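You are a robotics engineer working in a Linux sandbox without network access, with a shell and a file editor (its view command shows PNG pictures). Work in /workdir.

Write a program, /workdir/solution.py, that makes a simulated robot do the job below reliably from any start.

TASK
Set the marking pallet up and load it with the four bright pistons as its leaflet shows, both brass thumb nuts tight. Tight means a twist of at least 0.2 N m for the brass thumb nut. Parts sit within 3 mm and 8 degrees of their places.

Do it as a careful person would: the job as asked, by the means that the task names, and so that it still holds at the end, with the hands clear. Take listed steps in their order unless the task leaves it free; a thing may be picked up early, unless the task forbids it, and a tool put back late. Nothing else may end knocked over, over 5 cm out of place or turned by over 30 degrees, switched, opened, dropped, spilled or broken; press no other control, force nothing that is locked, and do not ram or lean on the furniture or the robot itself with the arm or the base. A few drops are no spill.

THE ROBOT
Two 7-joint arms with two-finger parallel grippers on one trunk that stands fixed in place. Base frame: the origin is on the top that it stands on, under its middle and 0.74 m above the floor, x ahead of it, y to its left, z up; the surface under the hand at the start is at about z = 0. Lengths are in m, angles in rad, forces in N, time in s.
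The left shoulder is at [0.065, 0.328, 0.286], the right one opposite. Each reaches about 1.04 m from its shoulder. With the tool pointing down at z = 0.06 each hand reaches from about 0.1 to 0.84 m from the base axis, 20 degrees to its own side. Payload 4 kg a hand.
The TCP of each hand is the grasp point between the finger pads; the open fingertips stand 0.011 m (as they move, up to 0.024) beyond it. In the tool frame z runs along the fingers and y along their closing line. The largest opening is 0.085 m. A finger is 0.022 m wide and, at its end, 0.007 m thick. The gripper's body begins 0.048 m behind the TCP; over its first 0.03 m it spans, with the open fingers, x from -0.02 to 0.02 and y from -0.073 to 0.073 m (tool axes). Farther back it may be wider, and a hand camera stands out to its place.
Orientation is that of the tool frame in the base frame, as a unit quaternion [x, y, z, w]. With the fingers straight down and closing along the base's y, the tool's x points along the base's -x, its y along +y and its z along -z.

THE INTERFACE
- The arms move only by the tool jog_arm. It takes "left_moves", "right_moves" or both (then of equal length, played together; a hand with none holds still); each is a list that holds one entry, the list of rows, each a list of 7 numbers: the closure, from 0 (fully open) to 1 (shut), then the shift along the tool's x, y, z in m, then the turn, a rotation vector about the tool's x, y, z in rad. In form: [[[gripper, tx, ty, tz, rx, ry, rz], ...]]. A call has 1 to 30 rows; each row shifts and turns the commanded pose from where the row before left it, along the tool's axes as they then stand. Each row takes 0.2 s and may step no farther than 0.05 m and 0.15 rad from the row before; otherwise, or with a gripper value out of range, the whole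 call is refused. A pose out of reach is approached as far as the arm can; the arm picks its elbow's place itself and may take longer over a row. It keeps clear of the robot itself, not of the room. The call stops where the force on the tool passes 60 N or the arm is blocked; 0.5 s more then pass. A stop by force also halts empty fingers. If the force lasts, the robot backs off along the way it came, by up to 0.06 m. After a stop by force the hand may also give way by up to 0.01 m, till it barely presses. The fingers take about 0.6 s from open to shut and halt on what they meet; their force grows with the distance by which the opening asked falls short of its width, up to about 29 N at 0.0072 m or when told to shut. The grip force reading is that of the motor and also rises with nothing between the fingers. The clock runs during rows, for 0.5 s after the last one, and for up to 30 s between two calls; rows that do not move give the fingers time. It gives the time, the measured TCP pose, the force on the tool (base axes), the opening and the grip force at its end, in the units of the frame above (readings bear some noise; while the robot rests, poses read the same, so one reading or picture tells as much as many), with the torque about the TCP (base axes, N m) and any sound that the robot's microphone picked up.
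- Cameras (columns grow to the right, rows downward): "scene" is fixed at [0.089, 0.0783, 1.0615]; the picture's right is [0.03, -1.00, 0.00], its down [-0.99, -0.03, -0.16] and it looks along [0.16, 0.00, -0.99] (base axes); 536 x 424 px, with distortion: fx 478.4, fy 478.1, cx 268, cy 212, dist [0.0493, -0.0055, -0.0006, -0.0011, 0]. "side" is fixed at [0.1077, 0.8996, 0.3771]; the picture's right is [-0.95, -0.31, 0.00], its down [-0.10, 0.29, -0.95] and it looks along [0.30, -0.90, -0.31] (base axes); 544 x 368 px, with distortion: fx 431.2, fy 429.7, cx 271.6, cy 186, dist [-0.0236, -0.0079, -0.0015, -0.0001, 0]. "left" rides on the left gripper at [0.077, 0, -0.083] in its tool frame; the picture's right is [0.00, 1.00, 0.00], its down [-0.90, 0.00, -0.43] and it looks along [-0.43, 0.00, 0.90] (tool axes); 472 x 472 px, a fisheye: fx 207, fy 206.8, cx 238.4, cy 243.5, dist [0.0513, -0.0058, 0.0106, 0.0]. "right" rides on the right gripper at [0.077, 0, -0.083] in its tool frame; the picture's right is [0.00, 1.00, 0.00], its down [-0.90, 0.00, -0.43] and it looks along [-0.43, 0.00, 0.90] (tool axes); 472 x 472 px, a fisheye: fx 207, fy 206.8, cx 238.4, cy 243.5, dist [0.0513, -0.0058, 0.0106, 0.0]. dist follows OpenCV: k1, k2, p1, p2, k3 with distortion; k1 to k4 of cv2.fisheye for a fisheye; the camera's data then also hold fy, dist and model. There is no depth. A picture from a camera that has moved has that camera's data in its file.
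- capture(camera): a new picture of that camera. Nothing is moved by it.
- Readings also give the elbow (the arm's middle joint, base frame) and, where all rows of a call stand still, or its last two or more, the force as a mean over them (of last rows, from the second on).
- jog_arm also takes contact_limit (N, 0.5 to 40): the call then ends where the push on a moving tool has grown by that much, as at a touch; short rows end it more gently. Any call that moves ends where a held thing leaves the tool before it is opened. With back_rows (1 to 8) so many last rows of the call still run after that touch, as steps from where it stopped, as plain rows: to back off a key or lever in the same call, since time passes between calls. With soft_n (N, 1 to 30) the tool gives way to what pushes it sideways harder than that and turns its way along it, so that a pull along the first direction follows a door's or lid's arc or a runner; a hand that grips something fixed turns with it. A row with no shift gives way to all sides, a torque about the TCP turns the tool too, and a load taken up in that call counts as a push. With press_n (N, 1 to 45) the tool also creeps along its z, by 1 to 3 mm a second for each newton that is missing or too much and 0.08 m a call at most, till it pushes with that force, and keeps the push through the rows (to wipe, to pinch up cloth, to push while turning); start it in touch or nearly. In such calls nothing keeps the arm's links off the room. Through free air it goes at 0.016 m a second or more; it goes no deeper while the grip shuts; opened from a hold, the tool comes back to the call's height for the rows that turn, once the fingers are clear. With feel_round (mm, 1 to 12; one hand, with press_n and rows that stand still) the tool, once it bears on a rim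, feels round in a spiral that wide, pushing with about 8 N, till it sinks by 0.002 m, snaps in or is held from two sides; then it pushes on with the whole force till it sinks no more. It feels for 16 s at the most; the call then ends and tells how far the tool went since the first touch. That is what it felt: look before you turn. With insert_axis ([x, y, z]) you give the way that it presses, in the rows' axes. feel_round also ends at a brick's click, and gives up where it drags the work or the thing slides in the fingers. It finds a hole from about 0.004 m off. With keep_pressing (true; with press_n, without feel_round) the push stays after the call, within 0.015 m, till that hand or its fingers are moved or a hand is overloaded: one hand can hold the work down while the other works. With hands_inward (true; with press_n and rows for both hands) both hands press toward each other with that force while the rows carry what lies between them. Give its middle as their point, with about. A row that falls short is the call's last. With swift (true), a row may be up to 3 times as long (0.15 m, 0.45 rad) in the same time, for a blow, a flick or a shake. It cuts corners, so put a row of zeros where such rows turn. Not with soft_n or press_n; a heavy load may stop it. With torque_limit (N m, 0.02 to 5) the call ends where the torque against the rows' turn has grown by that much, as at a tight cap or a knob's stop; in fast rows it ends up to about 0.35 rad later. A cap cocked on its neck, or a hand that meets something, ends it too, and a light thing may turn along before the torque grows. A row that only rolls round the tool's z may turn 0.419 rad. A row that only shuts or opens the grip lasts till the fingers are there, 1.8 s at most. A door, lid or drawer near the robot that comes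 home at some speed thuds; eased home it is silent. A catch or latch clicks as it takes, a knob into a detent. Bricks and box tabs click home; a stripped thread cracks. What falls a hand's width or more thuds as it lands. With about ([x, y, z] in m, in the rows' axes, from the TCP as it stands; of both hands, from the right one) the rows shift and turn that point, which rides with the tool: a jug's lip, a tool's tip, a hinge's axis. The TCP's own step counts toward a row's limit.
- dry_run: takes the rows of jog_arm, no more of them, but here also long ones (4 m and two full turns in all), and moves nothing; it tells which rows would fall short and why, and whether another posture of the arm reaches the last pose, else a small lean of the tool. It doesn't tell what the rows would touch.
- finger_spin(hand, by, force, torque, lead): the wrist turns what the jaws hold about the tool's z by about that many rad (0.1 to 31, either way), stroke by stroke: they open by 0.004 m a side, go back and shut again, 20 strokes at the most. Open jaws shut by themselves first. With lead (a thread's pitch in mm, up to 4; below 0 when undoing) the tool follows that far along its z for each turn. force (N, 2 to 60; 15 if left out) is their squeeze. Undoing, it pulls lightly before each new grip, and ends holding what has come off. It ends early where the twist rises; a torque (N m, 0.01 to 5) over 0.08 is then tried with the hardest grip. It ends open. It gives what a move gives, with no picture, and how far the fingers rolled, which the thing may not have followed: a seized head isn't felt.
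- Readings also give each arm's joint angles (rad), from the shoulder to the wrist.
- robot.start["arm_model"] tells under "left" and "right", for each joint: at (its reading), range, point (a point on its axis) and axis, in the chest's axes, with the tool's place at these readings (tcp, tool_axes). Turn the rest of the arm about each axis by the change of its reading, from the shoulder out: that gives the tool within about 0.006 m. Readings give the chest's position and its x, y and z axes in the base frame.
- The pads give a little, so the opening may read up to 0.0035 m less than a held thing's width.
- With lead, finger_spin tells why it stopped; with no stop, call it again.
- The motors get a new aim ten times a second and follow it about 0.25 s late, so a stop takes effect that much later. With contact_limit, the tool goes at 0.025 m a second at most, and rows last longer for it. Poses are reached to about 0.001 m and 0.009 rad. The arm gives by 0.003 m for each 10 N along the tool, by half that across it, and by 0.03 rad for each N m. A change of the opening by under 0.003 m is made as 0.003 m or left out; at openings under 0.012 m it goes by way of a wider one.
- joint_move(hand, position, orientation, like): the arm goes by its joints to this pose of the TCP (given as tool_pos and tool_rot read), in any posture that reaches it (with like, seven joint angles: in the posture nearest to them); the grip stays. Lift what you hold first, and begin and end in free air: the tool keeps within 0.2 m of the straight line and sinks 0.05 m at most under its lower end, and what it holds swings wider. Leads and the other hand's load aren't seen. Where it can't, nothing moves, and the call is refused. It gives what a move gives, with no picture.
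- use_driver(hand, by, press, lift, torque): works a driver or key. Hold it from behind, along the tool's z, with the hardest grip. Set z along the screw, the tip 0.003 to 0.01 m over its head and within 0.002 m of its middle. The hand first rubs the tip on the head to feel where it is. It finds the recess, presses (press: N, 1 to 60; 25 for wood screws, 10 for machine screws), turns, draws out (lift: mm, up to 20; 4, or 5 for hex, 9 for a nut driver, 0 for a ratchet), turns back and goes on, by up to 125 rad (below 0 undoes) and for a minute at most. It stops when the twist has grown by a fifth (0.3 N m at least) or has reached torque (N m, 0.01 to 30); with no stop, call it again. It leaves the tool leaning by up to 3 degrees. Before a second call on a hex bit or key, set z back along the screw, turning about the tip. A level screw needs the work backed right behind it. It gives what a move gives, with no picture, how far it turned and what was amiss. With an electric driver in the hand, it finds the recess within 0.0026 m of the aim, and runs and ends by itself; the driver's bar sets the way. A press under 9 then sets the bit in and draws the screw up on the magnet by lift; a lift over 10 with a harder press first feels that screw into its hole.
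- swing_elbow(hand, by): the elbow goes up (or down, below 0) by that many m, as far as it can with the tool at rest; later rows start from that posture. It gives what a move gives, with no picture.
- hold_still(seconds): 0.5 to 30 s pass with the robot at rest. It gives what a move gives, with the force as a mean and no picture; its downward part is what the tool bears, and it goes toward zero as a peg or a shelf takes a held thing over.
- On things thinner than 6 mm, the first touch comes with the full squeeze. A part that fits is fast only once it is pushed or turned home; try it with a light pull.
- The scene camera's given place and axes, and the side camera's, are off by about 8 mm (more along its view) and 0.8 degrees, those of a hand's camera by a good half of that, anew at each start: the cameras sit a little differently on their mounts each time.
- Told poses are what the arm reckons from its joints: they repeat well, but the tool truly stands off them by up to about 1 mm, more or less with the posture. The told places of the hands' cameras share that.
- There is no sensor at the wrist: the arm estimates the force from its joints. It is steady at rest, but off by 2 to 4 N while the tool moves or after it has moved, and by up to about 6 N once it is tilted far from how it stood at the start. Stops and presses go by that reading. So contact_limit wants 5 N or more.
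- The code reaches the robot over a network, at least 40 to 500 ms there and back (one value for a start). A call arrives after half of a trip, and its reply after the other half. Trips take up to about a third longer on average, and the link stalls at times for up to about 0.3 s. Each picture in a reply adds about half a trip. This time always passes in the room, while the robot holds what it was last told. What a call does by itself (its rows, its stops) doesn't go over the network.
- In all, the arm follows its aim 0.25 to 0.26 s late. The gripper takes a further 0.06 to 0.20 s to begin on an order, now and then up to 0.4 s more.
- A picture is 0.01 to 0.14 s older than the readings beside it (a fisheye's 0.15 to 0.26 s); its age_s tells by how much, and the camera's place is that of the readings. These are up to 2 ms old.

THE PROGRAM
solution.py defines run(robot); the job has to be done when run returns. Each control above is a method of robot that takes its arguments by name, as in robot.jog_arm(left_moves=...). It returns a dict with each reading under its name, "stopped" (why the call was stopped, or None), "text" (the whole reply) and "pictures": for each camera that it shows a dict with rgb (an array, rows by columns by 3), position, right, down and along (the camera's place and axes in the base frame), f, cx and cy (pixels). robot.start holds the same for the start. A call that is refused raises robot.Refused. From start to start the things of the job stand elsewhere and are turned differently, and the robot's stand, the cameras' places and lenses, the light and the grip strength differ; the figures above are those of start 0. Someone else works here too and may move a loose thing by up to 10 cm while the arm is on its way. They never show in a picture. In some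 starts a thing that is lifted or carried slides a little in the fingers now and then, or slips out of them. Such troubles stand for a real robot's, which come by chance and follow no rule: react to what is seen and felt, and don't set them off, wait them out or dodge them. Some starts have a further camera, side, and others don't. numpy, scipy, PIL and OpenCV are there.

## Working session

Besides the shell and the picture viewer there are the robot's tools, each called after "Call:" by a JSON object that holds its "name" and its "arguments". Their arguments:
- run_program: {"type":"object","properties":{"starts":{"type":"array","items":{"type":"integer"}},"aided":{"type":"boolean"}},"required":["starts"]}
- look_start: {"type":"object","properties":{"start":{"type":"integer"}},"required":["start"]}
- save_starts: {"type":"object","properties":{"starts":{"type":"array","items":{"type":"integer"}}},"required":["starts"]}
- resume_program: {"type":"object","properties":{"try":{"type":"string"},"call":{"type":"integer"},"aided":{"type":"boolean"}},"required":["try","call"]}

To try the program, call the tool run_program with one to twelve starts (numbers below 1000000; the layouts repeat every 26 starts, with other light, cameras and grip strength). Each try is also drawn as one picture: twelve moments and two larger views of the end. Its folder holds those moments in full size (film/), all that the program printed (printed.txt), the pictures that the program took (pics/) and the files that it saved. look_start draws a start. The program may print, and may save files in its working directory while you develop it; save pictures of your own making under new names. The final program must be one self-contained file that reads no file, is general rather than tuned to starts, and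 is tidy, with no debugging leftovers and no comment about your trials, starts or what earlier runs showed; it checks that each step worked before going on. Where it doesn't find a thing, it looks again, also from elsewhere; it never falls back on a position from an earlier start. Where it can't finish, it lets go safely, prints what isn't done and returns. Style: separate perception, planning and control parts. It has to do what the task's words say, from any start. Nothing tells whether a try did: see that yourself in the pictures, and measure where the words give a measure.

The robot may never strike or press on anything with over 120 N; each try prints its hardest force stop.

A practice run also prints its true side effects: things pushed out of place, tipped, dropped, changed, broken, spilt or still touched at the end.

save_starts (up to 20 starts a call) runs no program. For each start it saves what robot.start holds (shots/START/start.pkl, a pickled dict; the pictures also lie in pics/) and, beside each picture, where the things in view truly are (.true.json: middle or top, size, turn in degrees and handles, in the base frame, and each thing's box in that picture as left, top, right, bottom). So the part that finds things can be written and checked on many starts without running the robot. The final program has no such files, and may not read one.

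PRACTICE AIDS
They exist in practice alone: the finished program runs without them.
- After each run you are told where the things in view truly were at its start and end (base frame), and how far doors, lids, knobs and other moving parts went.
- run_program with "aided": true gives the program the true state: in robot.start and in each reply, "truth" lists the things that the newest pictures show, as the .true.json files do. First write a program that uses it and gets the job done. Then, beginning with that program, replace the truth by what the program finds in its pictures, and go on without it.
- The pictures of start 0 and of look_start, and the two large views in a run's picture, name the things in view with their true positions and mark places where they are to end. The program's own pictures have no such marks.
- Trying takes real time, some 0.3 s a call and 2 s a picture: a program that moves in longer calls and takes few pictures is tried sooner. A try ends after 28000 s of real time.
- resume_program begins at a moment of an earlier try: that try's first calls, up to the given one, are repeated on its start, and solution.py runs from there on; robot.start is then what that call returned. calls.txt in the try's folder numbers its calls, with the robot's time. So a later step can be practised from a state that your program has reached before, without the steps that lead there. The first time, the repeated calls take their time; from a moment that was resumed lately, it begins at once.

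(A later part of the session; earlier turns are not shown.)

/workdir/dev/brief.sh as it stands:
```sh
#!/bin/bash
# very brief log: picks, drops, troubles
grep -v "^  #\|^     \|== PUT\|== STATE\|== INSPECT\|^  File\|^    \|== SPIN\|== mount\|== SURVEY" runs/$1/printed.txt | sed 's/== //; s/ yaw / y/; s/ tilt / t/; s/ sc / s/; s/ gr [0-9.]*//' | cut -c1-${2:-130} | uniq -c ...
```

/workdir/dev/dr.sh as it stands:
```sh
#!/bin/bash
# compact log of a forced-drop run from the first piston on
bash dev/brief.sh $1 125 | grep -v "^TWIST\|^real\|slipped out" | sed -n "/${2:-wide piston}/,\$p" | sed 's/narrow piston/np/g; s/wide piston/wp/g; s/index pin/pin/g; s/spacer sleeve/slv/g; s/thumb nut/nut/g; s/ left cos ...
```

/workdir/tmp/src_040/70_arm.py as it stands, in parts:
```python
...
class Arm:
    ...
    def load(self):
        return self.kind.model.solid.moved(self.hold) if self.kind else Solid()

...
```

Call:
{"name": "run_program", "arguments": {"starts": [188,189,190,191,194,200]}}

```text
start 188: the program ran to its end; ended at 2379 s after 856 calls; force stops 0; side effects: none; picture: runs/041_start188/film.png
truly, at the start (base frame, m): marking pallet middle [0.245, 0.46, 0.045], turned -90.0 degrees; blue spigot middle [0.024, 0.533, 0.017], turned 35.0 degrees; index pin middle [0.085, 0.72, 0.016], turned -38.0 degrees; wide bright piston middle [0.161, 0.271, 0.023], turned 52.0 degrees; red spigot middle [0.086, 0.641, 0.023], turned 117.0 degrees; index pin middle [0.408, 0.455, 0.016], turned 66.0 degrees; narrow bright piston middle [0.029, 0.239, 0.02], turned 62.0 degrees; red spigot middle [-0.009, 0.767, 0.018], turned -104.0 degrees; index pin middle [0.231, 0.828, 0.016], turned -117.0 degrees; narrow bright piston middle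 [0.043, 0.43, 0.02], turned 118.0 degrees; blue spigot middle [0.547, 0.778, 0.017], turned -80.0 degrees; index pin middle [0.439, 0.756, 0.016], turned -1.0 degrees; wide bright piston middle [0.153, 0.151, 0.023], turned 30.0 degrees; spacer sleeve middle [0.338, 0.77, 0.046], turned -90.0 degrees; spacer sleeve middle [0.338, 0.722, 0.046], turned -90.0 degrees; mask plate middle [0.357, 0.222, 0.013], turned -90.0 degrees
truly, at the end (base frame, m): marking pallet middle [0.244, 0.46, 0.045], turned -90.0 degrees; blue spigot middle [0.297, 0.42, 0.025], turned 90.0 degrees; index pin middle [0.162, 0.42, 0.024], turned 159.0 degrees; wide bright piston middle [0.284, 0.42, 0.047], turned 92.0 degrees; red spigot middle [0.19, 0.42, 0.029], turned -90.0 degrees; index pin middle [0.326, 0.42, 0.024], turned 23.0 degrees; narrow bright piston middle [0.284, 0.5, 0.051], turned 92.0 degrees; red spigot middle [0.298, 0.5, 0.029], turned 90.0 degrees; index pin middle [0.326, 0.5, 0.024], turned 122.0 degrees; narrow bright piston middle [0.205, 0.42, 0.051], turned -90.0 degrees; index pin middle [0.163, 0.5, 0.024], turned 135.0 degrees; wide bright piston middle [0.204, 0.499, 0.047], turned 90.0 degrees; spacer sleeve middle [0.244, 0.372, 0.044], turned 36.0 degrees; spacer sleeve middle [0.245, 0.548, 0.044], turned -91.0 degrees; mask plate middle [0.244, 0.459, 0.083], turned -90.0 degrees; lot tag middle [0.16, 0.373, 0.038], turned 91.0 degrees
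  #834 l jog_a {'contact_limit': 9} [246.5 371.4 105.7] e[-0.7 -0.5 -0.5] F[-0.6  2.6 -0.2] op 44.0 t 2258 
  #835 l finge {'by': 5.0, 'force': 15, 'torque': 0.32000000000000006, 'lead': 1.25} [245.7 371.8 105.3] e F[ 0.9  1.1 -0.8] op 39.2 t 2290 fingers rolled: 4.992 | strokes: 4
  #836 l jog_a  [245.7 371.8 105.3] e[0. 0. 0.] F[ 0.9  1.2 -0.9] op 44.4 t 2291 
  #837 l jog_a {'contact_limit': 9} [246.7 372.3 105.2] e[-0.5  0.4 -0. ] F[-0.5  1.3 -0.8] op 44.4 t 2292 
  #838 l finge {'by': 5.0, 'force': 15, 'torque': 0.32000000000000006, 'lead': 1.25} [244.4 371.4 105.5] e F[ 1.6  1.  -1.9] op 40.0 t 2313 fingers rolled: 4.992 | strokes: 3
  #839 l jog_a  [244.4 371.4 105.4] e[ 0.   0.  -0.1] F[ 1.7  1.3 -2.2] op 44.0 t 2314 
  #840 l jog_a {'contact_limit': 9} [247.8 372.6 104.4] e[ 0.6  0.7 -0.8] F[-0.8  0.3 -1.1] op 44.0 t 2315 
  #841 l finge {'by': 5.0, 'force': 15, 'torque': 0.32000000000000006, 'lead': 1.25} [245.8 371.7 105.4] e F[-0.5  0.5 -1. ] op 39.2 t 2343 fingers rolled: 3.142 | strokes: 3 | stopped: the twist at the wrist rose to the torque asked for
  #842 l jog_a  [245.8 371.8 105.5] e[0.  0.1 0.1] F[-0.5 -0.1 -1. ] op 26.0 t 2344 
  #843 l jog_a  [246.2 371.8 105.4] e[0.4 0.1 0. ] F[-1.4  0.4 -1.1] op 26.0 t 2344 
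  #844 l jog_a  [246.2 371.7 105.4] e[0.4 0.  0. ] F[-0.2  1.1 -1.8] op 35.2 t 2346 
== TWIST 0.620
  #845 l jog_a  [246.2 371.7 105.4] e[0.4 0.  0. ] F[-0.2  1.  -1.7] op 44.4 t 2346 
  #846 l jog_a  [245.3 371.6 155.9] e[-0.5 -0.1  0.5] F[-0.8  2.2 -2.7] op 44.4 t 2348 
  #847 capture
     seated thumb nut (244.8 371.8 73.3) yaw -89.7 tilt 0.1 sc 0.83 gr 0.88 S vs release d [ 0.1 -1.1 -0.2] r [0.  0.1 0. ] vs goal d [ 0.1 -1.1 -0.2] r [ 0.   0.1 -0. ]
== INSPECT
  #848 l joint  [196.9 361.  141.1] e F[-1.3  1.1 -2.7] op 44.4 t 2354 
  #849 l joint  [233.9 346.2 158.2] e F[-0.2  1.8 -2.4] op 44.4 t 2360 
  #850 l joint  [294.  345.7 154.2] e F[-0.9  2.9 -1.3] op 44.4 t 2365 
  #851 l jog_a  [293.9 345.7 154.1] e[-0.6  0.  -0.2] F[-0.9  2.9 -1.2] op 85.1 t 2366 
  #852 capture
  #853 l joint  [322.2 557.9 154.4] e F[ 0.   0.6 -0.2] op 85.1 t 2369 
  #854 l jog_a  [322.3 557.5 154.5] e[-0.1 -0.   0.2] F[-0.1  0.5 -0.1] op 85.1 t 2370 
  #855 capture
     pallet sup 0.88 n 437 d [0.4 0.2 0.5] r [ 0.  -0.1 -0.2]
     pallet sup 0.86 n 458 d [-0.1 -0.  -0.1] r [-0.1  0.1 -0.1]
  #856 l joint  [307.3 623.3 497.3] e F[-1.   1.6 -1.1] op 85.1 t 2379 
The pallet is set up and loaded; both nuts are tight.
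real 2091 s cpu 476 s calls 856

start 189: the program ran to its end; ended at 2765 s after 1050 calls; force stops 0; side effects: pal spigot2 on the floor; picture: runs/041_start189/film.png
truly, at the start (base frame, m): marking pallet middle [0.287, 0.07, 0.045], turned -89.0 degrees; blue spigot middle [0.05, 0.209, 0.017], turned -84.0 degrees; index pin middle [0.548, 0.337, 0.016], turned -101.0 degrees; wide bright piston middle [0.098, 0.025, 0.023], turned 175.0 degrees; red spigot middle [0.034, 0.113, 0.018], turned -118.0 degrees; index pin middle [0.457, 0.15, 0.016], turned -116.0 degrees; narrow bright piston middle [0.255, -0.166, 0.02], turned 2.0 degrees; red spigot middle [0.259, 0.411, 0.023], turned 77.0 degrees; index pin middle [0.444, 0.107, 0.016], turned -9.0 degrees; narrow bright piston middle [0.162, -0.209, 0.02], turned -26.0 degrees; blue spigot middle [0.275, 0.251, 0.027], turned 0.0 degrees; index pin middle [0.326, 0.43, 0.016], turned 99.0 degrees; wide bright piston middle [0.194, -0.091, 0.023], turned -90.0 degrees; spacer sleeve middle [0.388, 0.37, 0.046], turned -90.0 degrees; spacer sleeve middle [0.388, 0.322, 0.046], turned -90.0 degrees; mask plate middle [0.407, -0.178, 0.013], turned -90.0 degrees
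truly, at the end (base frame, m): marking pallet middle [0.287, 0.07, 0.045], turned -89.0 degrees; blue spigot middle [0.34, 0.031, 0.025], turned 91.0 degrees; index pin middle [0.548, 0.337, 0.016], turned -101.0 degrees; wide bright piston middle [0.098, 0.025, 0.023], turned 175.0 degrees; red spigot middle [0.34, 0.111, 0.029], turned 91.0 degrees; index pin middle [0.457, 0.15, 0.016], turned -116.0 degrees; narrow bright piston middle [0.255, -0.166, 0.02], turned 2.0 degrees; red spigot middle [0.317, 1.605, -0.727], turned 44.0 degrees; index pin middle [0.444, 0.107, 0.016], turned -9.0 degrees; narrow bright piston middle [0.162, -0.209, 0.02], turned -26.0 degrees; blue spigot middle [0.234, 0.109, 0.025], turned -89.0 degrees; index pin middle [0.326, 0.43, 0.016], turned 99.0 degrees; wide bright piston middle [0.194, -0.091, 0.023], turned -90.0 degrees; spacer sleeve middle [0.388, 0.37, 0.046], turned -90.0 degrees; spacer sleeve middle [0.388, 0.322, 0.046], turned -90.0 degrees; mask plate middle [0.407, -0.178, 0.013], turned -90.0 degrees
  #1022 r joint  [141.5 153.9 160.8] e F[ 0.9  0.5 -1.7] op 85.1 t 2699 
  #1023 r jog_a  [141.5 153.7 161. ] e[0.1 0.  0.3] F[ 0.9  0.4 -1.9] op 85.1 t 2700 
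  #1024 capture
  #1025 r joint  [453.4 232.9 160.6] e F[-0.5 -0.4 -2.8] op 85.1 t 2705 
  #1026 r jog_a  [453.1 232.9 160.7] e[-0.1 -0.3  0. ] F[-0.5 -0.4 -2.8] op 85.1 t 2706 
  #1027 capture
  #1028 r joint  [112.  207.8 193.8] e F[ 0.3  1.1 -2.6] op 85.1 t 2712 
  #1029 r jog_a  [112.  207.9 193.7] e[ 0.1 -0.2  0.1] F[ 0.3  1.  -2.7] op 85.1 t 2713 
  #1030 capture
  #1031 r joint  [179.1 205.9 315. ] e F[-0.2  0.8 -3.2] op 85.1 t 2716 
  #1032 r joint  [196.5 293.4 160.4] e F[ 0.7  0.3 -2.5] op 85.1 t 2718 
  #1033 r jog_a  [196.5 293.1 160.6] e[-0.3 -0.1 -0.1] F[ 0.7  0.1 -2.6] op 85.1 t 2718 
  #1034 capture
  #1035 r joint  [195.3 217.6 315.4] e F[ 0.7  0.5 -3.2] op 85.1 t 2721 
  #1036 r joint  [ 71.7 153.  412.6] e F[ 0.9  1.1 -2.3] op 85.1 t 2724 
  #1037 r joint  [-54.5 222.1 309.9] e F[ 0.1 -0.3 -1.5] op 85.1 t 2728 
  #1038 r joint  [-61.7 291.1 160.2] e F[ 0.7  0.5 -2.8] op 85.1 t 2730 
  #1039 r jog_a  [-61.8 291.2 160.7] e[-0.  -0.2  0. ] F[ 0.7  0.6 -2.5] op 85.1 t 2731 
  #1040 capture
== PICK red spigot (214.0 -449.3 15.8) yaw -16.1 tilt 21.7 sc 0.56 gr 1.63 L right cost 4.7 pitch 22 grip 0 goal 5.3s
  #1041 r joint  [-50.8 141.6 412.1] e F[-0.4  0.2 -2.9] op 85.1 t 2739 
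  #1042 r joint  [250.9  74.3 318.8] e F[ 0.8  0.1 -1.9] op 85.1 t 2742 
  #1043 r joint  [ 401.8 -153.2  237.6] e F[-0.3 -0.8 -2. ] op 85.1 t 2745 
  #1044 r joint  [ 359.6 -375.8  173.9] e F[ 0.7  0.2 -2.9] op 85.1 t 2748 
  #1045 r joint  [ 213.2 -470.1  129.2] e F[ 0.7 -0.2 -3.3] op 85.1 t 2751 
  #1046 r jog_a  [ 213.4 -470.1  129.3] e[ 0.3  0.4 -0.3] F[ 0.9  0.  -3.2] op 38.3 t 2752 
  #1047 capture
     - red spigot (214.0 -449.3 15.8) yaw -16.1 tilt 21.7 sc 0.56 gr 1.63 L
     - red spigot (242.2 -466.0 33.4) yaw 37.2 tilt 157.2 sc 0.52 gr 2.28 L
     focus red spigot (214.0 -449.3 15.8) yaw -16.1 tilt 21.7 sc 0.56 gr 1.63 L d [ 0.  0. -0.] r [0. 0. 0.]
     update 6.9 s
the red spigot is not where it was seen
== GIVE UP red spigot
  #1048 r joint  [ 212.9 -470.   158.5] e F[ 0.4  0.7 -3.6] op 38.3 t 2761 
  #1049 r joint  [ 290.6 -601.7  349.4] e F[ 0.7 -0.3 -2.1] op 38.3 t 2763 
  #1050 r joint  [ 308.1 -622.8  497.5] e F[ 0.8 -0.4 -2.8] op 38.3 t 2765 
Not done: 4 x index pin, 2 x wide piston, 2 x narrow piston, 1 x key, 2 x spacer sleeve, 1 x mask plate, 2 x thumb nut
real 1659 s cpu 479 s calls 1050

start 190: the program ran to its end; ended at 2184 s after 789 calls; force stops 0; side effects: none; picture: runs/041_start190/film.png
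truly, at the start (base frame, m): marking pallet middle [0.355, 0.366, 0.045], turned -95.0 degrees; blue spigot middle [0.235, 0.71, 0.02], turned 81.0 degrees; index pin middle [0.492, 0.405, 0.016], turned -105.0 degrees; wide bright piston middle [0.155, 0.348, 0.023], turned 148.0 degrees; red spigot middle [0.066, 0.565, 0.018], turned -112.0 degrees; index pin middle [0.157, 0.622, 0.016], turned 166.0 degrees; narrow bright piston middle [0.199, 0.143, 0.02], turned -37.0 degrees; red spigot middle [0.346, 0.72, 0.018], turned -76.0 degrees; index pin middle [0.627, 0.631, 0.016], turned -21.0 degrees; narrow bright piston middle [0.294, 0.169, 0.02], turned 85.0 degrees; blue spigot middle [0.325, 0.551, 0.027], turned 0.0 degrees; index pin middle [0.197, 0.408, 0.016], turned 75.0 degrees; wide bright piston middle [0.108, 0.23, 0.023], turned -168.0 degrees; spacer sleeve middle [0.438, 0.67, 0.046], turned -90.0 degrees; spacer sleeve middle [0.438, 0.622, 0.046], turned -90.0 degrees; mask plate middle [0.413, 0.058, 0.013], turned -92.0 degrees
truly, at the end (base frame, m): marking pallet middle [0.355, 0.366, 0.045], turned -95.0 degrees; blue spigot middle [0.306, 0.41, 0.025], turned -95.0 degrees; index pin middle [0.433, 0.318, 0.024], turned 99.0 degrees; wide bright piston middle [0.318, 0.41, 0.047], turned -95.0 degrees; red spigot middle [0.297, 0.331, 0.029], turned -96.0 degrees; index pin middle [0.44, 0.398, 0.024], turned -52.0 degrees; narrow bright piston middle [0.398, 0.402, 0.051], turned 86.0 degrees; red spigot middle [0.412, 0.4, 0.029], turned 84.0 degrees; index pin middle [0.27, 0.334, 0.024], turned -147.0 degrees; narrow bright piston middle [0.312, 0.33, 0.051], turned 84.0 degrees; blue spigot middle [0.403, 0.321, 0.025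], turned 85.0 degrees; index pin middle [0.277, 0.414, 0.024], turned 38.0 degrees; wide bright piston middle [0.391, 0.322, 0.047], turned -93.0 degrees; spacer sleeve middle [0.346, 0.279, 0.044], turned -172.0 degrees; spacer sleeve middle [0.363, 0.453, 0.044], turned -97.0 degrees; mask plate middle [0.354, 0.366, 0.083], turned -95.0 degrees
78.1 154.4] e F[ 0.  -0.6 -2.1] op 35.3 t 1952 
  #768 l jog_a  [346.4 278.2 154.4] e[-0.4 -0.4  0.1] F[ 0.1 -0.7 -2.1] op 44.5 t 1953 
  #769 l jog_a {'contact_limit': 9} [346.8 278.9 110.7] e[ 0.   0.3 -0.6] F[ 1.4  0.2 -1.8] op 44.5 t 1955 
  #770 l finge {'by': 15.0, 'force': 15, 'torque': 0.32000000000000006, 'lead': 1.25} [346.5 278.1 107.8] e F[ 0.6 -0.2 -0.1] op 39.1 t 2018 fingers rolled: 14.992 | strokes: 6
  #771 l jog_a  [346.5 278.1 107.8] e[0. 0. 0.] F[ 0.7 -0.2 -0.1] op 44.1 t 2018 
  #772 l jog_a {'contact_limit': 9} [347.  278.8 108.4] e[0.2 0.2 0.1] F[ 1.1 -0.5 -0.4] op 44.1 t 2019 
  #773 l finge {'by': 15.0, 'force': 15, 'torque': 0.32000000000000006, 'lead': 1.25} [345.8 277.9 105.7] e F[ 0.8 -0.6 -0.3] op 39.1 t 2090 fingers rolled: 14.992 | strokes: 6
  #774 l jog_a  [345.8 277.9 105.7] e[0. 0. 0.] F[ 0.7 -0.6 -0.4] op 44.1 t 2091 
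  #775 l jog_a {'contact_limit': 9} [346.8 278.2 105.9] e[ 0.  -0.4  0.6] F[ 0.8  0.7 -1.9] op 44.1 t 2092 
  #776 l finge {'by': 15.0, 'force': 15, 'torque': 0.32000000000000006, 'lead': 1.25} [346.  277.7 104.1] e F[ 1.2 -0.3 -0.3] op 39.1 t 2144 fingers rolled: 8.255 | strokes: 5 | stopped: the twist at the wrist rose to the torque asked for
  #777 l jog_a  [345.9 277.7 104.1] e[-0.1  0.   0. ] F[ 1.1 -0.7  0.2] op 25.8 t 2145 
  #778 l jog_a  [345.9 277.8 104.1] e[-0.1  0.1  0. ] F[ 0.6 -0.5 -2.2] op 25.8 t 2146 
  #779 l jog_a  [345.9 277.8 104.1] e[-0.1  0.1  0. ] F[ 1.2  0.2 -2.6] op 35.3 t 2147 
== TWIST 0.440
  #780 l jog_a  [345.9 277.8 104. ] e[-0.1  0.1 -0.1] F[ 1.2  0.2 -2.3] op 44.1 t 2148 
  #781 l jog_a  [346.  277.9 153.5] e[ 0.   0.2 -0.6] F[ 1.1  1.  -0.2] op 44.1 t 2149 
  #782 capture
     seated thumb nut (346.6 278.3 73.7) yaw -95.2 tilt 0.1 sc 0.81 gr 0.88 S vs release d [ 0.3 -0.2  0.2] r [-0.   0.1 -0. ] vs goal d [ 0.3 -0.2  0.2] r [-0.   0.1 -0. ]
== INSPECT
  #783 l joint  [431.4 268.7 154.1] e F[ 0.3  0.3 -0.6] op 44.1 t 2155 
  #784 l jog_a  [432.  268.7 154.1] e[ 0.2  0.1 -0.2] F[-0.1  0.7 -0.2] op 85.1 t 2157 
  #785 capture
  #786 l joint  [432.  463.9 154. ] e F[ 0.6  0.7 -1.1] op 85.1 t 2173 
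  #787 l jog_a  [432.  463.9 154. ] e[ 0.2  0.1 -0.3] F[ 0.5  0.7 -1.2] op 85.1 t 2174 
  #788 capture
     pallet sup 0.89 n 490 d [-0.   0.1  0.1] r [-0. -0. -0.]
     pallet sup 0.89 n 489 d [-0.1  0.2 -0.2] r [0.3 0.  0. ]
  #789 l joint  [307.9 623.5 497.3] e F[ 1.5 -0.1  0. ] op 85.1 t 2184 
The pallet is set up and loaded; both nuts are tight.
real 1799 s cpu 332 s calls 789

start 191: the program ran to its end; ended at 3106 s after 1196 calls; force stops 0; side effects: pal pin0 on the floor; picture: runs/041_start191/film.png
truly, at the start (base frame, m): marking pallet middle [0.249, 0.561, 0.045], turned -3.0 degrees; blue spigot middle [0.165, 0.881, 0.017], turned 25.0 degrees; index pin middle [0.455, 0.924, 0.016], turned 19.0 degrees; wide bright piston middle [0.057, 0.487, 0.023], turned 75.0 degrees; red spigot middle [0.058, 0.757, 0.018], turned -75.0 degrees; index pin middle [0.619, 0.919, 0.016], turned -167.0 degrees; narrow bright piston middle [0.465, 0.507, 0.02], turned 129.0 degrees; red spigot middle [0.162, 0.731, 0.018], turned -135.0 degrees; index pin middle [0.473, 0.661, 0.016], turned -23.0 degrees; narrow bright piston middle [0.269, 0.331, 0.02], turned 162.0 degrees; blue spigot middle [0.612, 0.842, 0.017], turned 115.0 degrees; index pin middle [0.39, 0.923, 0.016], turned -170.0 degrees; wide bright piston middle [0.16, 0.303, 0.023], turned 175.0 degrees; spacer sleeve middle [0.438, 0.87, 0.046], turned -90.0 degrees; spacer sleeve middle [0.438, 0.822, 0.046], turned -90.0 degrees; mask plate middle [0.429, 0.274, 0.013], turned -81.0 degrees
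truly, at the end (base frame, m): marking pallet middle [0.249, 0.561, 0.045], turned -3.0 degrees; blue spigot middle [0.206, 0.511, 0.025], turned -3.0 degrees; index pin middle [0.45, 1.33, -0.733], turned 1.0 degrees; wide bright piston middle [0.206, 0.523, 0.047], turned -5.0 degrees; red spigot middle [0.285, 0.505, 0.029], turned -3.0 degrees; index pin middle [0.284, 0.477, 0.024], turned -132.0 degrees; narrow bright piston middle [0.286, 0.52, 0.051], turned -3.0 degrees; red spigot middle [0.212, 0.617, 0.029], turned 176.0 degrees; index pin middle [0.294, 0.641, 0.024], turned -26.0 degrees; narrow bright piston middle [0.211, 0.603, 0.051], turned 178.0 degrees; blue spigot middle [0.292, 0.611, 0.025], turned 175.0 degrees; index pin middle [0.214, 0.645, 0.024], turned -173.0 degrees; wide bright piston middle [0.291, 0.598, 0.047], turned 175.0 degrees; spacer sleeve middle [0.337, 0.556, 0.044], turned -107.0 degrees; spacer sleeve middle [0.161, 0.566, 0.044], turned 66.0 degrees; mask plate middle [0.248, 0.561, 0.083], turned -3.0 degrees
 e[-0.1 -0.5 -0.5] F[ 0.5  2.1 -1. ] op 44.5 t 2887 
  #1175 l jog_a {'contact_limit': 9} [160.2 565.3 111.1] e[ 0.2  0.2 -0.2] F[ 0.2  1.9 -0.3] op 44.5 t 2889 
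  #1176 l finge {'by': 15.0, 'force': 15, 'torque': 0.32000000000000006, 'lead': 1.25} [160.7 566.  109. ] e F[ 0.2  3.8 -3.2] op 40.0 t 2952 fingers rolled: 14.137 | strokes: 6
  #1177 l jog_a  [160.7 566.  109. ] e[0. 0. 0.] F[ 0.1  3.9 -3.2] op 44.0 t 2953 
  #1178 l jog_a {'contact_limit': 9} [160.  564.7 109.1] e[-0.  -0.4  0.8] F[ 0.4  4.4 -2.8] op 44.0 t 2954 
  #1179 l finge {'by': 15.0, 'force': 15, 'torque': 0.32000000000000006, 'lead': 1.25} [161.2 565.8 106.4] e F[ 2.3  1.2 -3. ] op 39.3 t 3014 fingers rolled: 12.566 | strokes: 5
  #1180 l jog_a  [161.2 565.8 106.4] e[0. 0. 0.] F[ 2.2  1.3 -3. ] op 44.0 t 3015 
  #1181 l jog_a {'contact_limit': 9} [160.1 565.3 105.6] e[0.1 0.2 0.3] F[ 1.4  1.8 -2.9] op 44.0 t 3016 
  #1182 l finge {'by': 15.0, 'force': 15, 'torque': 0.32000000000000006, 'lead': 1.25} [160.1 565.5 103.6] e F[ 2.2  2.4 -3.4] op 39.3 t 3081 fingers rolled: 11.694 | strokes: 6 | stopped: the twist at the wrist rose to the torque asked for
  #1183 l jog_a  [160.1 565.5 103.6] e[0. 0. 0.] F[ 2.   2.6 -3.4] op 26.0 t 3082 
  #1184 l jog_a  [160.1 565.6 103.6] e[0.  0.1 0. ] F[ 1.9  1.9 -1.4] op 26.0 t 3083 
  #1185 l jog_a  [160.1 565.5 103.6] e[0. 0. 0.] F[ 1.2  2.1 -0.9] op 35.2 t 3084 
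== TWIST 0.510
  #1186 l jog_a  [160.1 565.5 103.5] e[ 0.   0.  -0.1] F[ 1.2  2.1 -0.8] op 44.0 t 3085 
  #1187 l jog_a  [159.9 565.4 154.2] e[-0.2 -0.1  0.6] F[ 3.   2.7 -2.1] op 44.0 t 3087 
  #1188 capture
     seated thumb nut (160.5 564.8 73.3) yaw -3.2 tilt 0.1 sc 0.86 gr 0.91 S vs release d [ 0.6 -0.3 -0.2] r [-0.   0.1  0. ] vs goal d [ 0.6 -0.3 -0.2] r [-0.   0.1 -0. ]
== INSPECT
  #1189 l joint  [238.1 593.  137.7] e F[ 0.   2.3 -2.9] op 44.0 t 3090 
  #1190 l joint  [346.  637.2 154.3] e F[ 0.   1.3 -1.5] op 44.0 t 3092 
  #1191 l jog_a  [345.8 637.2 154.1] e[ 0.3  0.1 -0.2] F[-0.2  1.3 -1.6] op 85.3 t 3093 
  #1192 capture
  #1193 l joint  [150.3 637.3 154.2] e F[ 2.7  2.8 -0.7] op 85.3 t 3096 
  #1194 l jog_a  [150.2 637.2 154. ] e[-0.1  0.1 -0.3] F[ 2.9  2.9 -0.7] op 85.3 t 3096 
  #1195 capture
     pallet sup 0.90 n 468 d [-0.3  0.   0.2] r [-0.1 -0.1  0.1]
     pallet sup 0.88 n 493 d [-0.1 -0.3  0. ] r [0.1 0.  0. ]
  #1196 l joint  [308.1 623.2 497.4] e F[ 1.7  2.9 -3.1] op 85.3 t 3106 
The pallet is set up and loaded; both nuts are tight.
real 2089 s cpu 355 s calls 1196

start 194: the program ran to its end; ended at 3832 s after 1267 calls; force stops 0; side effects: pal pin2 on the floor; picture: runs/041_start194/film.png
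truly, at the start (base frame, m): marking pallet middle [0.306, 0.304, 0.045], turned -93.0 degrees; blue spigot middle [0.101, 0.509, 0.017], turned -138.0 degrees; index pin middle [0.145, 0.616, 0.016], turned 47.0 degrees; wide bright piston middle [0.146, 0.156, 0.023], turned -153.0 degrees; red spigot middle [0.137, 0.259, 0.018], turned -2.0 degrees; index pin middle [0.056, 0.655, 0.016], turned 122.0 degrees; narrow bright piston middle [0.136, 0.058, 0.02], turned 173.0 degrees; red spigot middle [0.321, 0.656, 0.027], turned 8.0 degrees; index pin middle [0.268, 0.666, 0.016], turned 11.0 degrees; narrow bright piston middle [0.237, 0.131, 0.02], turned -172.0 degrees; blue spigot middle [0.275, 0.501, 0.027], turned 0.0 degrees; index pin middle [0.446, 0.342, 0.016], turned 95.0 degrees; wide bright piston middle [0.222, 0.026, 0.023], turned -159.0 degrees; spacer sleeve middle [0.388, 0.62, 0.046], turned -90.0 degrees; spacer sleeve middle [0.388, 0.572, 0.046], turned -90.0 degrees; mask plate middle [0.407, 0.072, 0.013], turned -90.0 degrees
truly, at the end (base frame, m): marking pallet middle [0.306, 0.304, 0.045], turned -93.0 degrees; blue spigot middle [0.255, 0.347, 0.025], turned -93.0 degrees; index pin middle [0.385, 0.261, 0.024], turned 4.0 degrees; wide bright piston middle [0.267, 0.346, 0.047], turned 86.0 degrees; red spigot middle [0.249, 0.267, 0.029], turned -93.0 degrees; index pin middle [0.222, 0.268, 0.024], turned 109.0 degrees; narrow bright piston middle [0.348, 0.342, 0.051], turned -90.0 degrees; red spigot middle [0.362, 0.341, 0.029], turned 87.0 degrees; index pin middle [0.254, 0.746, -0.733], turned -151.0 degrees; narrow bright piston middle [0.263, 0.267, 0.051], turned -92.0 degrees; blue spigot middle [0.356,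 0.262, 0.025], turned 88.0 degrees; index pin middle [0.39, 0.34, 0.024], turned -163.0 degrees; wide bright piston middle [0.343, 0.262, 0.047], turned -89.0 degrees; spacer sleeve middle [0.31, 0.392, 0.044], turned 118.0 degrees; spacer sleeve middle [0.301, 0.216, 0.044], turned -19.0 degrees; mask plate middle [0.305, 0.304, 0.083], turned -93.0 degrees
.9  2.3] op 44.4 t 3660 
  #1245 l finge {'by': 15.0, 'force': 15, 'torque': 0.32000000000000006, 'lead': 1.25} [301.  217.2 105.5] e F[-1.7  0.1  1.6] op 41.2 t 3731 fingers rolled: 14.992 | strokes: 6
  #1246 l jog_a  [301.  217.2 105.5] e[0. 0. 0.] F[-1.6  0.3  1.7] op 44.1 t 3732 
  #1247 l jog_a {'contact_limit': 9} [300.9 216.  105.6] e[-0.1  0.2  0.3] F[-1.4 -0.4  0.3] op 44.1 t 3733 
  #1248 l finge {'by': 15.0, 'force': 15, 'torque': 0.32000000000000006, 'lead': 1.25} [300.7 216.7 104.4] e F[-1.7 -0.4  1.8] op 41.2 t 3785 fingers rolled: 9.006 | strokes: 5 | stopped: the twist at the wrist rose to the torque asked for
  #1249 l jog_a  [300.6 216.7 104.4] e[-0.1  0.   0. ] F[-0.8 -0.7  1.8] op 27.3 t 3787 
  #1250 l jog_a  [300.6 216.7 104.5] e[-0.1  0.   0.1] F[-1.5 -2.3  1.6] op 26.7 t 3788 
  #1251 l jog_a  [300.6 216.7 104.4] e[-0.1  0.   0. ] F[-1.3 -1.7  1.4] op 35.7 t 3789 
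== TWIST -0.050
  #1252 l jog_a  [300.6 216.7 104.5] e[-0.1  0.   0.1] F[-1.2 -1.5  3.3] op 26.7 t 3790 
  #1253 l jog_a  [300.6 216.7 104.6] e[-0.1  0.   0.2] F[-2.2 -0.5  3.4] op 26.1 t 3791 
  #1254 l jog_a  [300.6 216.8 104.5] e[-0.1  0.1  0.1] F[-1.9 -0.3  3. ] op 35.1 t 3792 
== TWIST 0.240
  #1255 l jog_a  [300.6 216.7 104.5] e[-0.1  0.   0.1] F[-1.3 -1.6  3.2] op 26.1 t 3793 
  #1256 l jog_a  [300.6 216.7 104.4] e[-0.1  0.   0. ] F[-1.9 -0.1  2. ] op 26.1 t 3794 
  #1257 l jog_a  [300.6 216.7 104.4] e[-0.1  0.   0. ] F[-2.1 -0.2  1.8] op 35.1 t 3795 
== TWIST 0.380
  #1258 l jog_a  [300.5 216.7 104.3] e[-0.2  0.  -0.1] F[-2.  -0.1  1.6] op 44.1 t 3797 
  #1259 l jog_a  [300.5 215.8 154.3] e[-0.2 -0.9 -0.1] F[-2.2 -1.1  2.7] op 44.1 t 3799 
  #1260 capture
     seated thumb nut (300.7 216.2 73.4) yaw -92.8 tilt 0.0 sc 0.85 gr 0.83 S vs release d [-0.4 -0.3 -0.1] r [-0.  0.  0.] vs goal d [-0.4 -0.3 -0.1] r [-0.  0. -0.]
== INSPECT
  #1261 l joint  [354.4 188.9 154.4] e F[-1.   0.1  3.4] op 44.1 t 3802 
  #1262 l jog_a  [354.3 189.1 154.4] e[-0.1 -0.3  0.1] F[-1.   0.2  3.5] op 85.3 t 3804 
  #1263 capture
  #1264 l joint  [404.6 377.9 153.9] e F[-1.8  1.3  2.6] op 85.3 t 3820 
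  #1265 l jog_a  [404.6 377.9 153.9] e[-0.3 -0.1 -0.4] F[-1.8  1.4  2.6] op 85.3 t 3822 
  #1266 capture
     pallet sup 0.87 n 389 d [ 0.3 -0.1 -0.1] r [ 0.1 -0.2 -0.2]
     pallet sup 0.89 n 431 d [ 0.8 -0.4  0. ] r [-0.1  0.1 -0. ]
  #1267 l joint  [307.3 623.2 497.1] e F[-2.   0.8  2.3] op 85.3 t 3832 
The pallet is set up and loaded; both nuts are tight.
real 2419 s cpu 437 s calls 1267

start 200: the program ran to its end; ended at 2237 s after 861 calls; force stops 0; side effects: none; picture: runs/041_start200/film.png
truly, at the start (base frame, m): marking pallet middle [0.345, 0.06, 0.045], turned -90.0 degrees; blue spigot middle [0.204, 0.256, 0.021], turned 31.0 degrees; index pin middle [0.492, 0.1, 0.016], turned -96.0 degrees; wide bright piston middle [0.036, -0.166, 0.023], turned -165.0 degrees; red spigot middle [0.122, 0.124, 0.018], turned 53.0 degrees; index pin middle [0.128, 0.289, 0.016], turned 159.0 degrees; narrow bright piston middle [0.489, -0.018, 0.02], turned 172.0 degrees; red spigot middle [0.309, 0.422, 0.021], turned -136.0 degrees; index pin middle [0.405, 0.421, 0.016], turned 139.0 degrees; narrow bright piston middle [0.145, -0.048, 0.02], turned 102.0 degrees; blue spigot middle [0.325, 0.251, 0.027], turned 0.0 degrees; index pin middle [0.48, 0.063, 0.016], turned 60.0 degrees; wide bright piston middle [0.269, -0.126, 0.023], turned 148.0 degrees; spacer sleeve middle [0.438, 0.37, 0.046], turned -90.0 degrees; spacer sleeve middle [0.438, 0.322, 0.046], turned -90.0 degrees; mask plate middle [0.457, -0.178, 0.013], turned -90.0 degrees
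truly, at the end (base frame, m): marking pallet middle [0.345, 0.06, 0.045], turned -90.0 degrees; blue spigot middle [0.292, 0.1, 0.025], turned -90.0 degrees; index pin middle [0.427, 0.02, 0.024], turned -170.0 degrees; wide bright piston middle [0.304, 0.099, 0.047], turned -92.0 degrees; red spigot middle [0.291, 0.02, 0.029], turned -90.0 degrees; index pin middle [0.262, 0.1, 0.024], turned 54.0 degrees; narrow bright piston middle [0.385, 0.1, 0.051], turned 91.0 degrees; red spigot middle [0.399, 0.1, 0.029], turned 90.0 degrees; index pin middle [0.427, 0.1, 0.024], turned 34.0 degrees; narrow bright piston middle [0.305, 0.02, 0.051], turned 89.0 degrees; blue spigot middle [0.397, 0.02, 0.025], turned 88.0 degrees; index pin middle [0.263, 0.02, 0.024], turned 141.0 degrees; wide bright piston middle [0.385, 0.02, 0.047], turned -95.0 degrees; spacer sleeve middle [0.345, -0.028, 0.044], turned -146.0 degrees; spacer sleeve middle [0.344, 0.148, 0.044], turned -120.0 degrees; mask plate middle [0.345, 0.059, 0.083], turned -90.0 degrees
9 154. ] e[-0.2  0.2 -0.3] F[ 0.7  0.1 -1.1] op 44.8 t 2025 
  #840 l jog_a {'contact_limit': 9} [345.2 -27.5 111. ] e[-0.1  0.6 -0.3] F[ 0.4 -0.5 -0.3] op 44.8 t 2028 
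  #841 l finge {'by': 15.0, 'force': 15, 'torque': 0.32000000000000006, 'lead': 1.25} [344.8 -28.7 108.4] e F[-0.4  0.9 -0.4] op 41.7 t 2089 fingers rolled: 14.992 | strokes: 6
  #842 l jog_a  [344.8 -28.7 108.4] e[0. 0. 0.] F[-0.5  1.  -0.4] op 44.8 t 2091 
  #843 l jog_a {'contact_limit': 9} [345.  -27.6 108. ] e[-0.3  0.5 -0.3] F[-0.3  0.  -0.3] op 44.8 t 2092 
  #844 l finge {'by': 15.0, 'force': 15, 'torque': 0.32000000000000006, 'lead': 1.25} [345.5 -27.7 104.5] e F[ 0.3 -0.3 -0.2] op 41.7 t 2153 fingers rolled: 14.661 | strokes: 6
  #845 l jog_a  [345.4 -27.7 104.4] e[-0.1  0.  -0.1] F[ 0.2 -0.2 -0.1] op 44.8 t 2155 
  #846 l jog_a {'contact_limit': 9} [345.4 -29.  105.3] e[ 0.1 -0.9  0. ] F[ 0.6  0.9 -0.9] op 44.8 t 2156 
  #847 l finge {'by': 15.0, 'force': 15, 'torque': 0.32000000000000006, 'lead': 1.25} [345.8 -28.2 104. ] e F[-0.3 -0.2  0.7] op 42.0 t 2210 fingers rolled: 8.552 | strokes: 5 | stopped: the twist at the wrist rose to the torque asked for
  #848 l jog_a  [345.8 -28.2 103.9] e[ 0.   0.  -0.1] F[-0.3  0.6  2.8] op 26.0 t 2212 
  #849 l jog_a  [345.9 -28.2 103.9] e[ 0.1  0.  -0.1] F[-0.1 -0.1 -0.7] op 26.0 t 2213 
  #850 l jog_a  [345.9 -28.2 103.9] e[ 0.1  0.  -0.1] F[ 0.3 -0.1 -0.6] op 35.3 t 2214 
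== TWIST 0.320
  #851 l jog_a  [345.9 -28.2 103.7] e[ 0.1  0.  -0.3] F[ 0.2  0.  -0.6] op 44.0 t 2215 
  #852 l jog_a  [346.1 -27.4 154.2] e[0.3 0.8 0.2] F[ 0.1  0.4 -1.1] op 44.0 t 2217 
  #853 capture
     seated thumb nut (345.3 -27.9 73.5) yaw -90.0 tilt 0.1 sc 0.82 gr 0.85 S vs release d [-0.2 -0.  -0. ] r [0.1 0.  0. ] vs goal d [-0.2 -0.  -0. ] r [ 0.1  0.  -0. ]
== INSPECT
  #854 l joint  [422.8 -38.  154.3] e F[-0.6 -0.1 -0.3] op 44.0 t 2221 
  #855 l jog_a  [422.5 -37.9 154.1] e[ 0.2 -0.2 -0.2] F[-0.4 -0.7 -0.3] op 84.8 t 2222 
  #856 capture
  #857 l joint  [422.3 157.9 154. ] e F[ 1.3 -0.3  0. ] op 84.8 t 2225 
  #858 l jog_a  [421.9 157.3 153.8] e[-0.4 -0.2 -0.5] F[1.2 0.  0.2] op 84.8 t 2226 
  #859 capture
     pallet sup 0.91 n 466 d [0.4 0.2 0.1] r [ 0.  -0.1  0. ]
     pallet sup 0.90 n 451 d [ 0.1  0.4 -0.2] r [ 0.  -0.1 -0. ]
  #860 l joint  [485.1 422.8 321.2] e F[-0.1  0.1 -1.7] op 84.8 t 2232 
  #861 l joint  [307.5 623.5 497.5] e F[ 0.8  0.6 -1.6] op 84.8 t 2237 
The pallet is set up and loaded; both nuts are tight.
real 1773 s cpu 306 s calls 861
```

```bash
cd /workdir; bash dev/dr.sh 041_start189 "PICK" | cut -c1-130 | head -24; echo ====; bash dev/dr.sh 041_start191 "index pin" | cut -c1-130 | head -22; echo ====;  bash dev/dr.sh 041_start194 "index pin" | cut -c1-130 | head -24; python3 - <<'E'
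import pickle,glob
for s in (189,191,194):
    st=pickle.load(open(sorted(glob.glob('/workdir/runs/041_start%d/state_*.pkl'%s))[0],'rb')); print(s,st['scene']['bench_end'],st['scene']['kit'][:3,3])
E
```

```text
PICK blue spigot (62 209 10) y-84 t0.0 s0.84 S c 3.0 pitch 22 grip 0 goal 2.8s
DROP blue spigot (107 189 77) y-86 t2.5
PICK blue spigot (275 261 20) y0.1 t1.4 s0.82 L c 1.0 pitch 8 grip 0 goal 0.4s
PICK blue spigot (107 215 11) y-132 t25 s0.81 L right cost 4.7 pitch 30 grip 0 goal 7.3s
DROP blue spigot (111 223 69) y-128 t27
PICK blue spigot (114 257 26) y-116 t114 s0.59 L c 18 pitch 90 grip 6 STAGE60 20.9s
the blue spigot is not where it was seen
NOWAY blue spigot (102 259 19) y-119 t119 s0.58 L
SQUEEZE blue spigot (102 259 19) y-119 t119 s0.58 L None
SQUEEZE blue spigot (102 259 19) y-119 t119 s0.58 L (112 251 21) yaw 150 tilt 165 w 58 cost 4.6
found no way to bring the blue spigot to its place
PICK blue spigot (109 250 25) y-110 t121 s0.94 L c 19 pitch 90 grip 7 STAGE60 19.6s
PICK blue spigot (545 433 11) y49 t12 s0.84 L c 1.1 pitch 8 grip 0 goal 0.8s
PICK red spigot (245 404 12) y80 t36 s0.91 L c 1.8 pitch 8 grip 0 goal 2.5s
DROP red spigot (247 362 57) y80 t34
PICK red spigot (48 104 11) y-118 t12 s0.86 L c 2.0 pitch 8 grip 0 goal 1.7s
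PICK red spigot (254 305 35) y86 t24 s0.66 L c 1.4 pitch 8 grip 0 goal 0.3s
the red spigot is not where it was seen
PICK red spigot (258 313 46) y44 t118 s0.82 L c 23 pitch 90 grip 5 STAGE60 19.6s
PICK red spigot (200 -455 14) y76 t18 s0.59 L c 2.4 pitch 15 grip 0 goal 1.3s
the red spigot is not where it was seen
PICK red spigot (239 -461 11) y-44 t15 s0.63 L right cost 4.9 pitch 22 grip 0 goal 1.9s
the red spigot is not where it was seen
PICK red spigot (201 -454 13) y77 t17 s0.59 L right cost 2.4 pitch 15 grip 0 goal 3.1s
====
PICK pin (453 922 16) y-0.9 t0.0 s1.05 S c 1.1 pitch 8 grip 0 goal 3.5s
DROP pin (442 901 83) y-2.2 t2.9
PICK pin (388 921 16) y0.5 t0.0 s1.07 S c 1.2 pitch 0 grip 0 goal 4.3s
PICK pin (618 918 16) y-0.3 t0.0 s1.03 S c 1.9 pitch 22 grip 0 goal 4.8s
DROP pin (609 900 53) y-1.4 t7.2
PICK pin (471 658 16) y0.4 t0.0 s0.99 S c 0.9 pitch 0 grip 0 goal 2.1s
PICK pin (613 908 6.9) y161 t87 s0.78 L c 9.0 pitch 110 grip 0 STAGE87 46.5s
PICK pin (432 438 8.8) y-2.0 t96 s0.86 L c 6.3 pitch 60 grip 0 goal 0.8s
      4 found no pin
GIVE UP pin
PICK wp (56 485 -0.0) y76 t0.0 s1.08 S c 2.9 pitch 30 grip 0 goal 9.2s
DROP wp (77 499 60) y73 t8.1
PICK wp (158 300 -0.0) y-6.0 t0.0 s1.00 S c 3.8 pitch 30 grip 0 goal 6.1s
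PICK wp (48 504 0.0) y63 t0.0 s1.07 S c 2.3 pitch 22 grip 0 goal 6.4s
PICK np (268 330 -0.0) y-18 t0.0 s1.12 S c 1.3 pitch 15 grip 0 goal 3.9s
DROP np (270 366 47) y-15 t3.7
PICK np (464 506 -0.0) y-48 t0.0 s1.10 S c 0.3 pitch 8 grip 0 goal 0.5s
PICK np (273 359 0.0) y-19 t0.0 s1.01 S c 1.2 pitch 15 grip 0 goal 2.9s
the np is not where it was seen
PICK np (239 422 0.0) y-19 t0.0 s0.92 S c 1.0 pitch 15 grip 0 goal 1.7s
PICK key (459 741 20) y90 t0.0 s0.99 S c 0.4 pitch 0 grip 0 goal 1.3s
DROP key (424 714 49) y87 t1.3
====
PICK pin (55 653 16) y-0.4 t0.0 s1.09 S c 1.8 pitch 8 grip 0 goal 5.6s
DROP pin (91 616 64) y2.4 t4.6
PICK pin (144 613 16) y-0.4 t0.0 s0.95 S c 0.7 pitch 0 grip 0 goal 1.4s
PICK pin (267 663 16) y1.8 t0.0 s0.95 S c 1.0 pitch 0 grip 0 goal 1.8s
DROP pin (272 642 80) y-0.2 t5.9
PICK pin (274 556 26) y70 t90 s0.96 S c 6.6 pitch 60 grip 0 goal 0.8s
PICK pin (444 340 16) y-0.3 t0.0 s1.07 S c 0.7 pitch 0 grip 0 goal 1.4s
PICK pin (360 478 35) y-174 t180 s0.98 S c 14 pitch 122 grip 0 STAGE90 50.1s
PICK pin (340 677 15) y-170 t180 s1.06 S c 14 pitch 122 grip 0 STAGE90 48.8s
PICK pin (303 -88 7.4) y154 t91 s0.95 L c 6.1 pitch 50 grip 0 goal 1.6s
PICK pin (92 616 16) y-0.1 t0.0 s0.93 S c 2.2 pitch 15 grip 0 goal 9.3s
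      4 found no pin
GIVE UP pin
PICK wp (220 26 -0.0) y21 t0.0 s1.10 S c 0.5 pitch 8 grip 0 goal 1.8s
DROP wp (219 33 41) y21 t4.3
PICK wp (144 154 -0.0) y22 t0.0 s1.09 S c 0.8 pitch 15 grip 0 goal 1.6s
PICK wp (234 -10 0.0) y24 t0.0 s1.08 S c 0.4 pitch 8 grip 0 goal 0.8s
PICK wp (160 148 25) y131 t90 s0.92 S c 10 pitch 40 grip 0 STAGE0 13.1s
PICK wp (449 -90 0.3) y-45 t0.5 s0.84 S c 0.8 pitch 15 grip 0 goal 1.6s
PICK np (236 131 -0.0) y5.4 t0.0 s1.05 S c 0.5 pitch 8 grip 0 goal 1.4s
DROP np (250 174 50) y4.2 t2.7
PICK np (135 57 -0.0) y-7.4 t0.0 s0.93 S c 1.3 pitch 8 grip 0 goal 3.2s
PICK np (237 141 21) y-15 t90 s0.91 S c 6.7 pitch 50 grip 0 STAGE0 9.7s
PICK np (451 -90 -0.0) y133 t1.2 s1.12 S c 0.7 pitch 15 grip 0 goal 1.2s
189 0.4550000000000013 [0.31316993 0.29655331 0.02      ]
191 0.9500000000000016 [0.36188248 0.79634261 0.02      ]
194 0.7050000000000013 [0.31311222 0.54981166 0.02      ]
```

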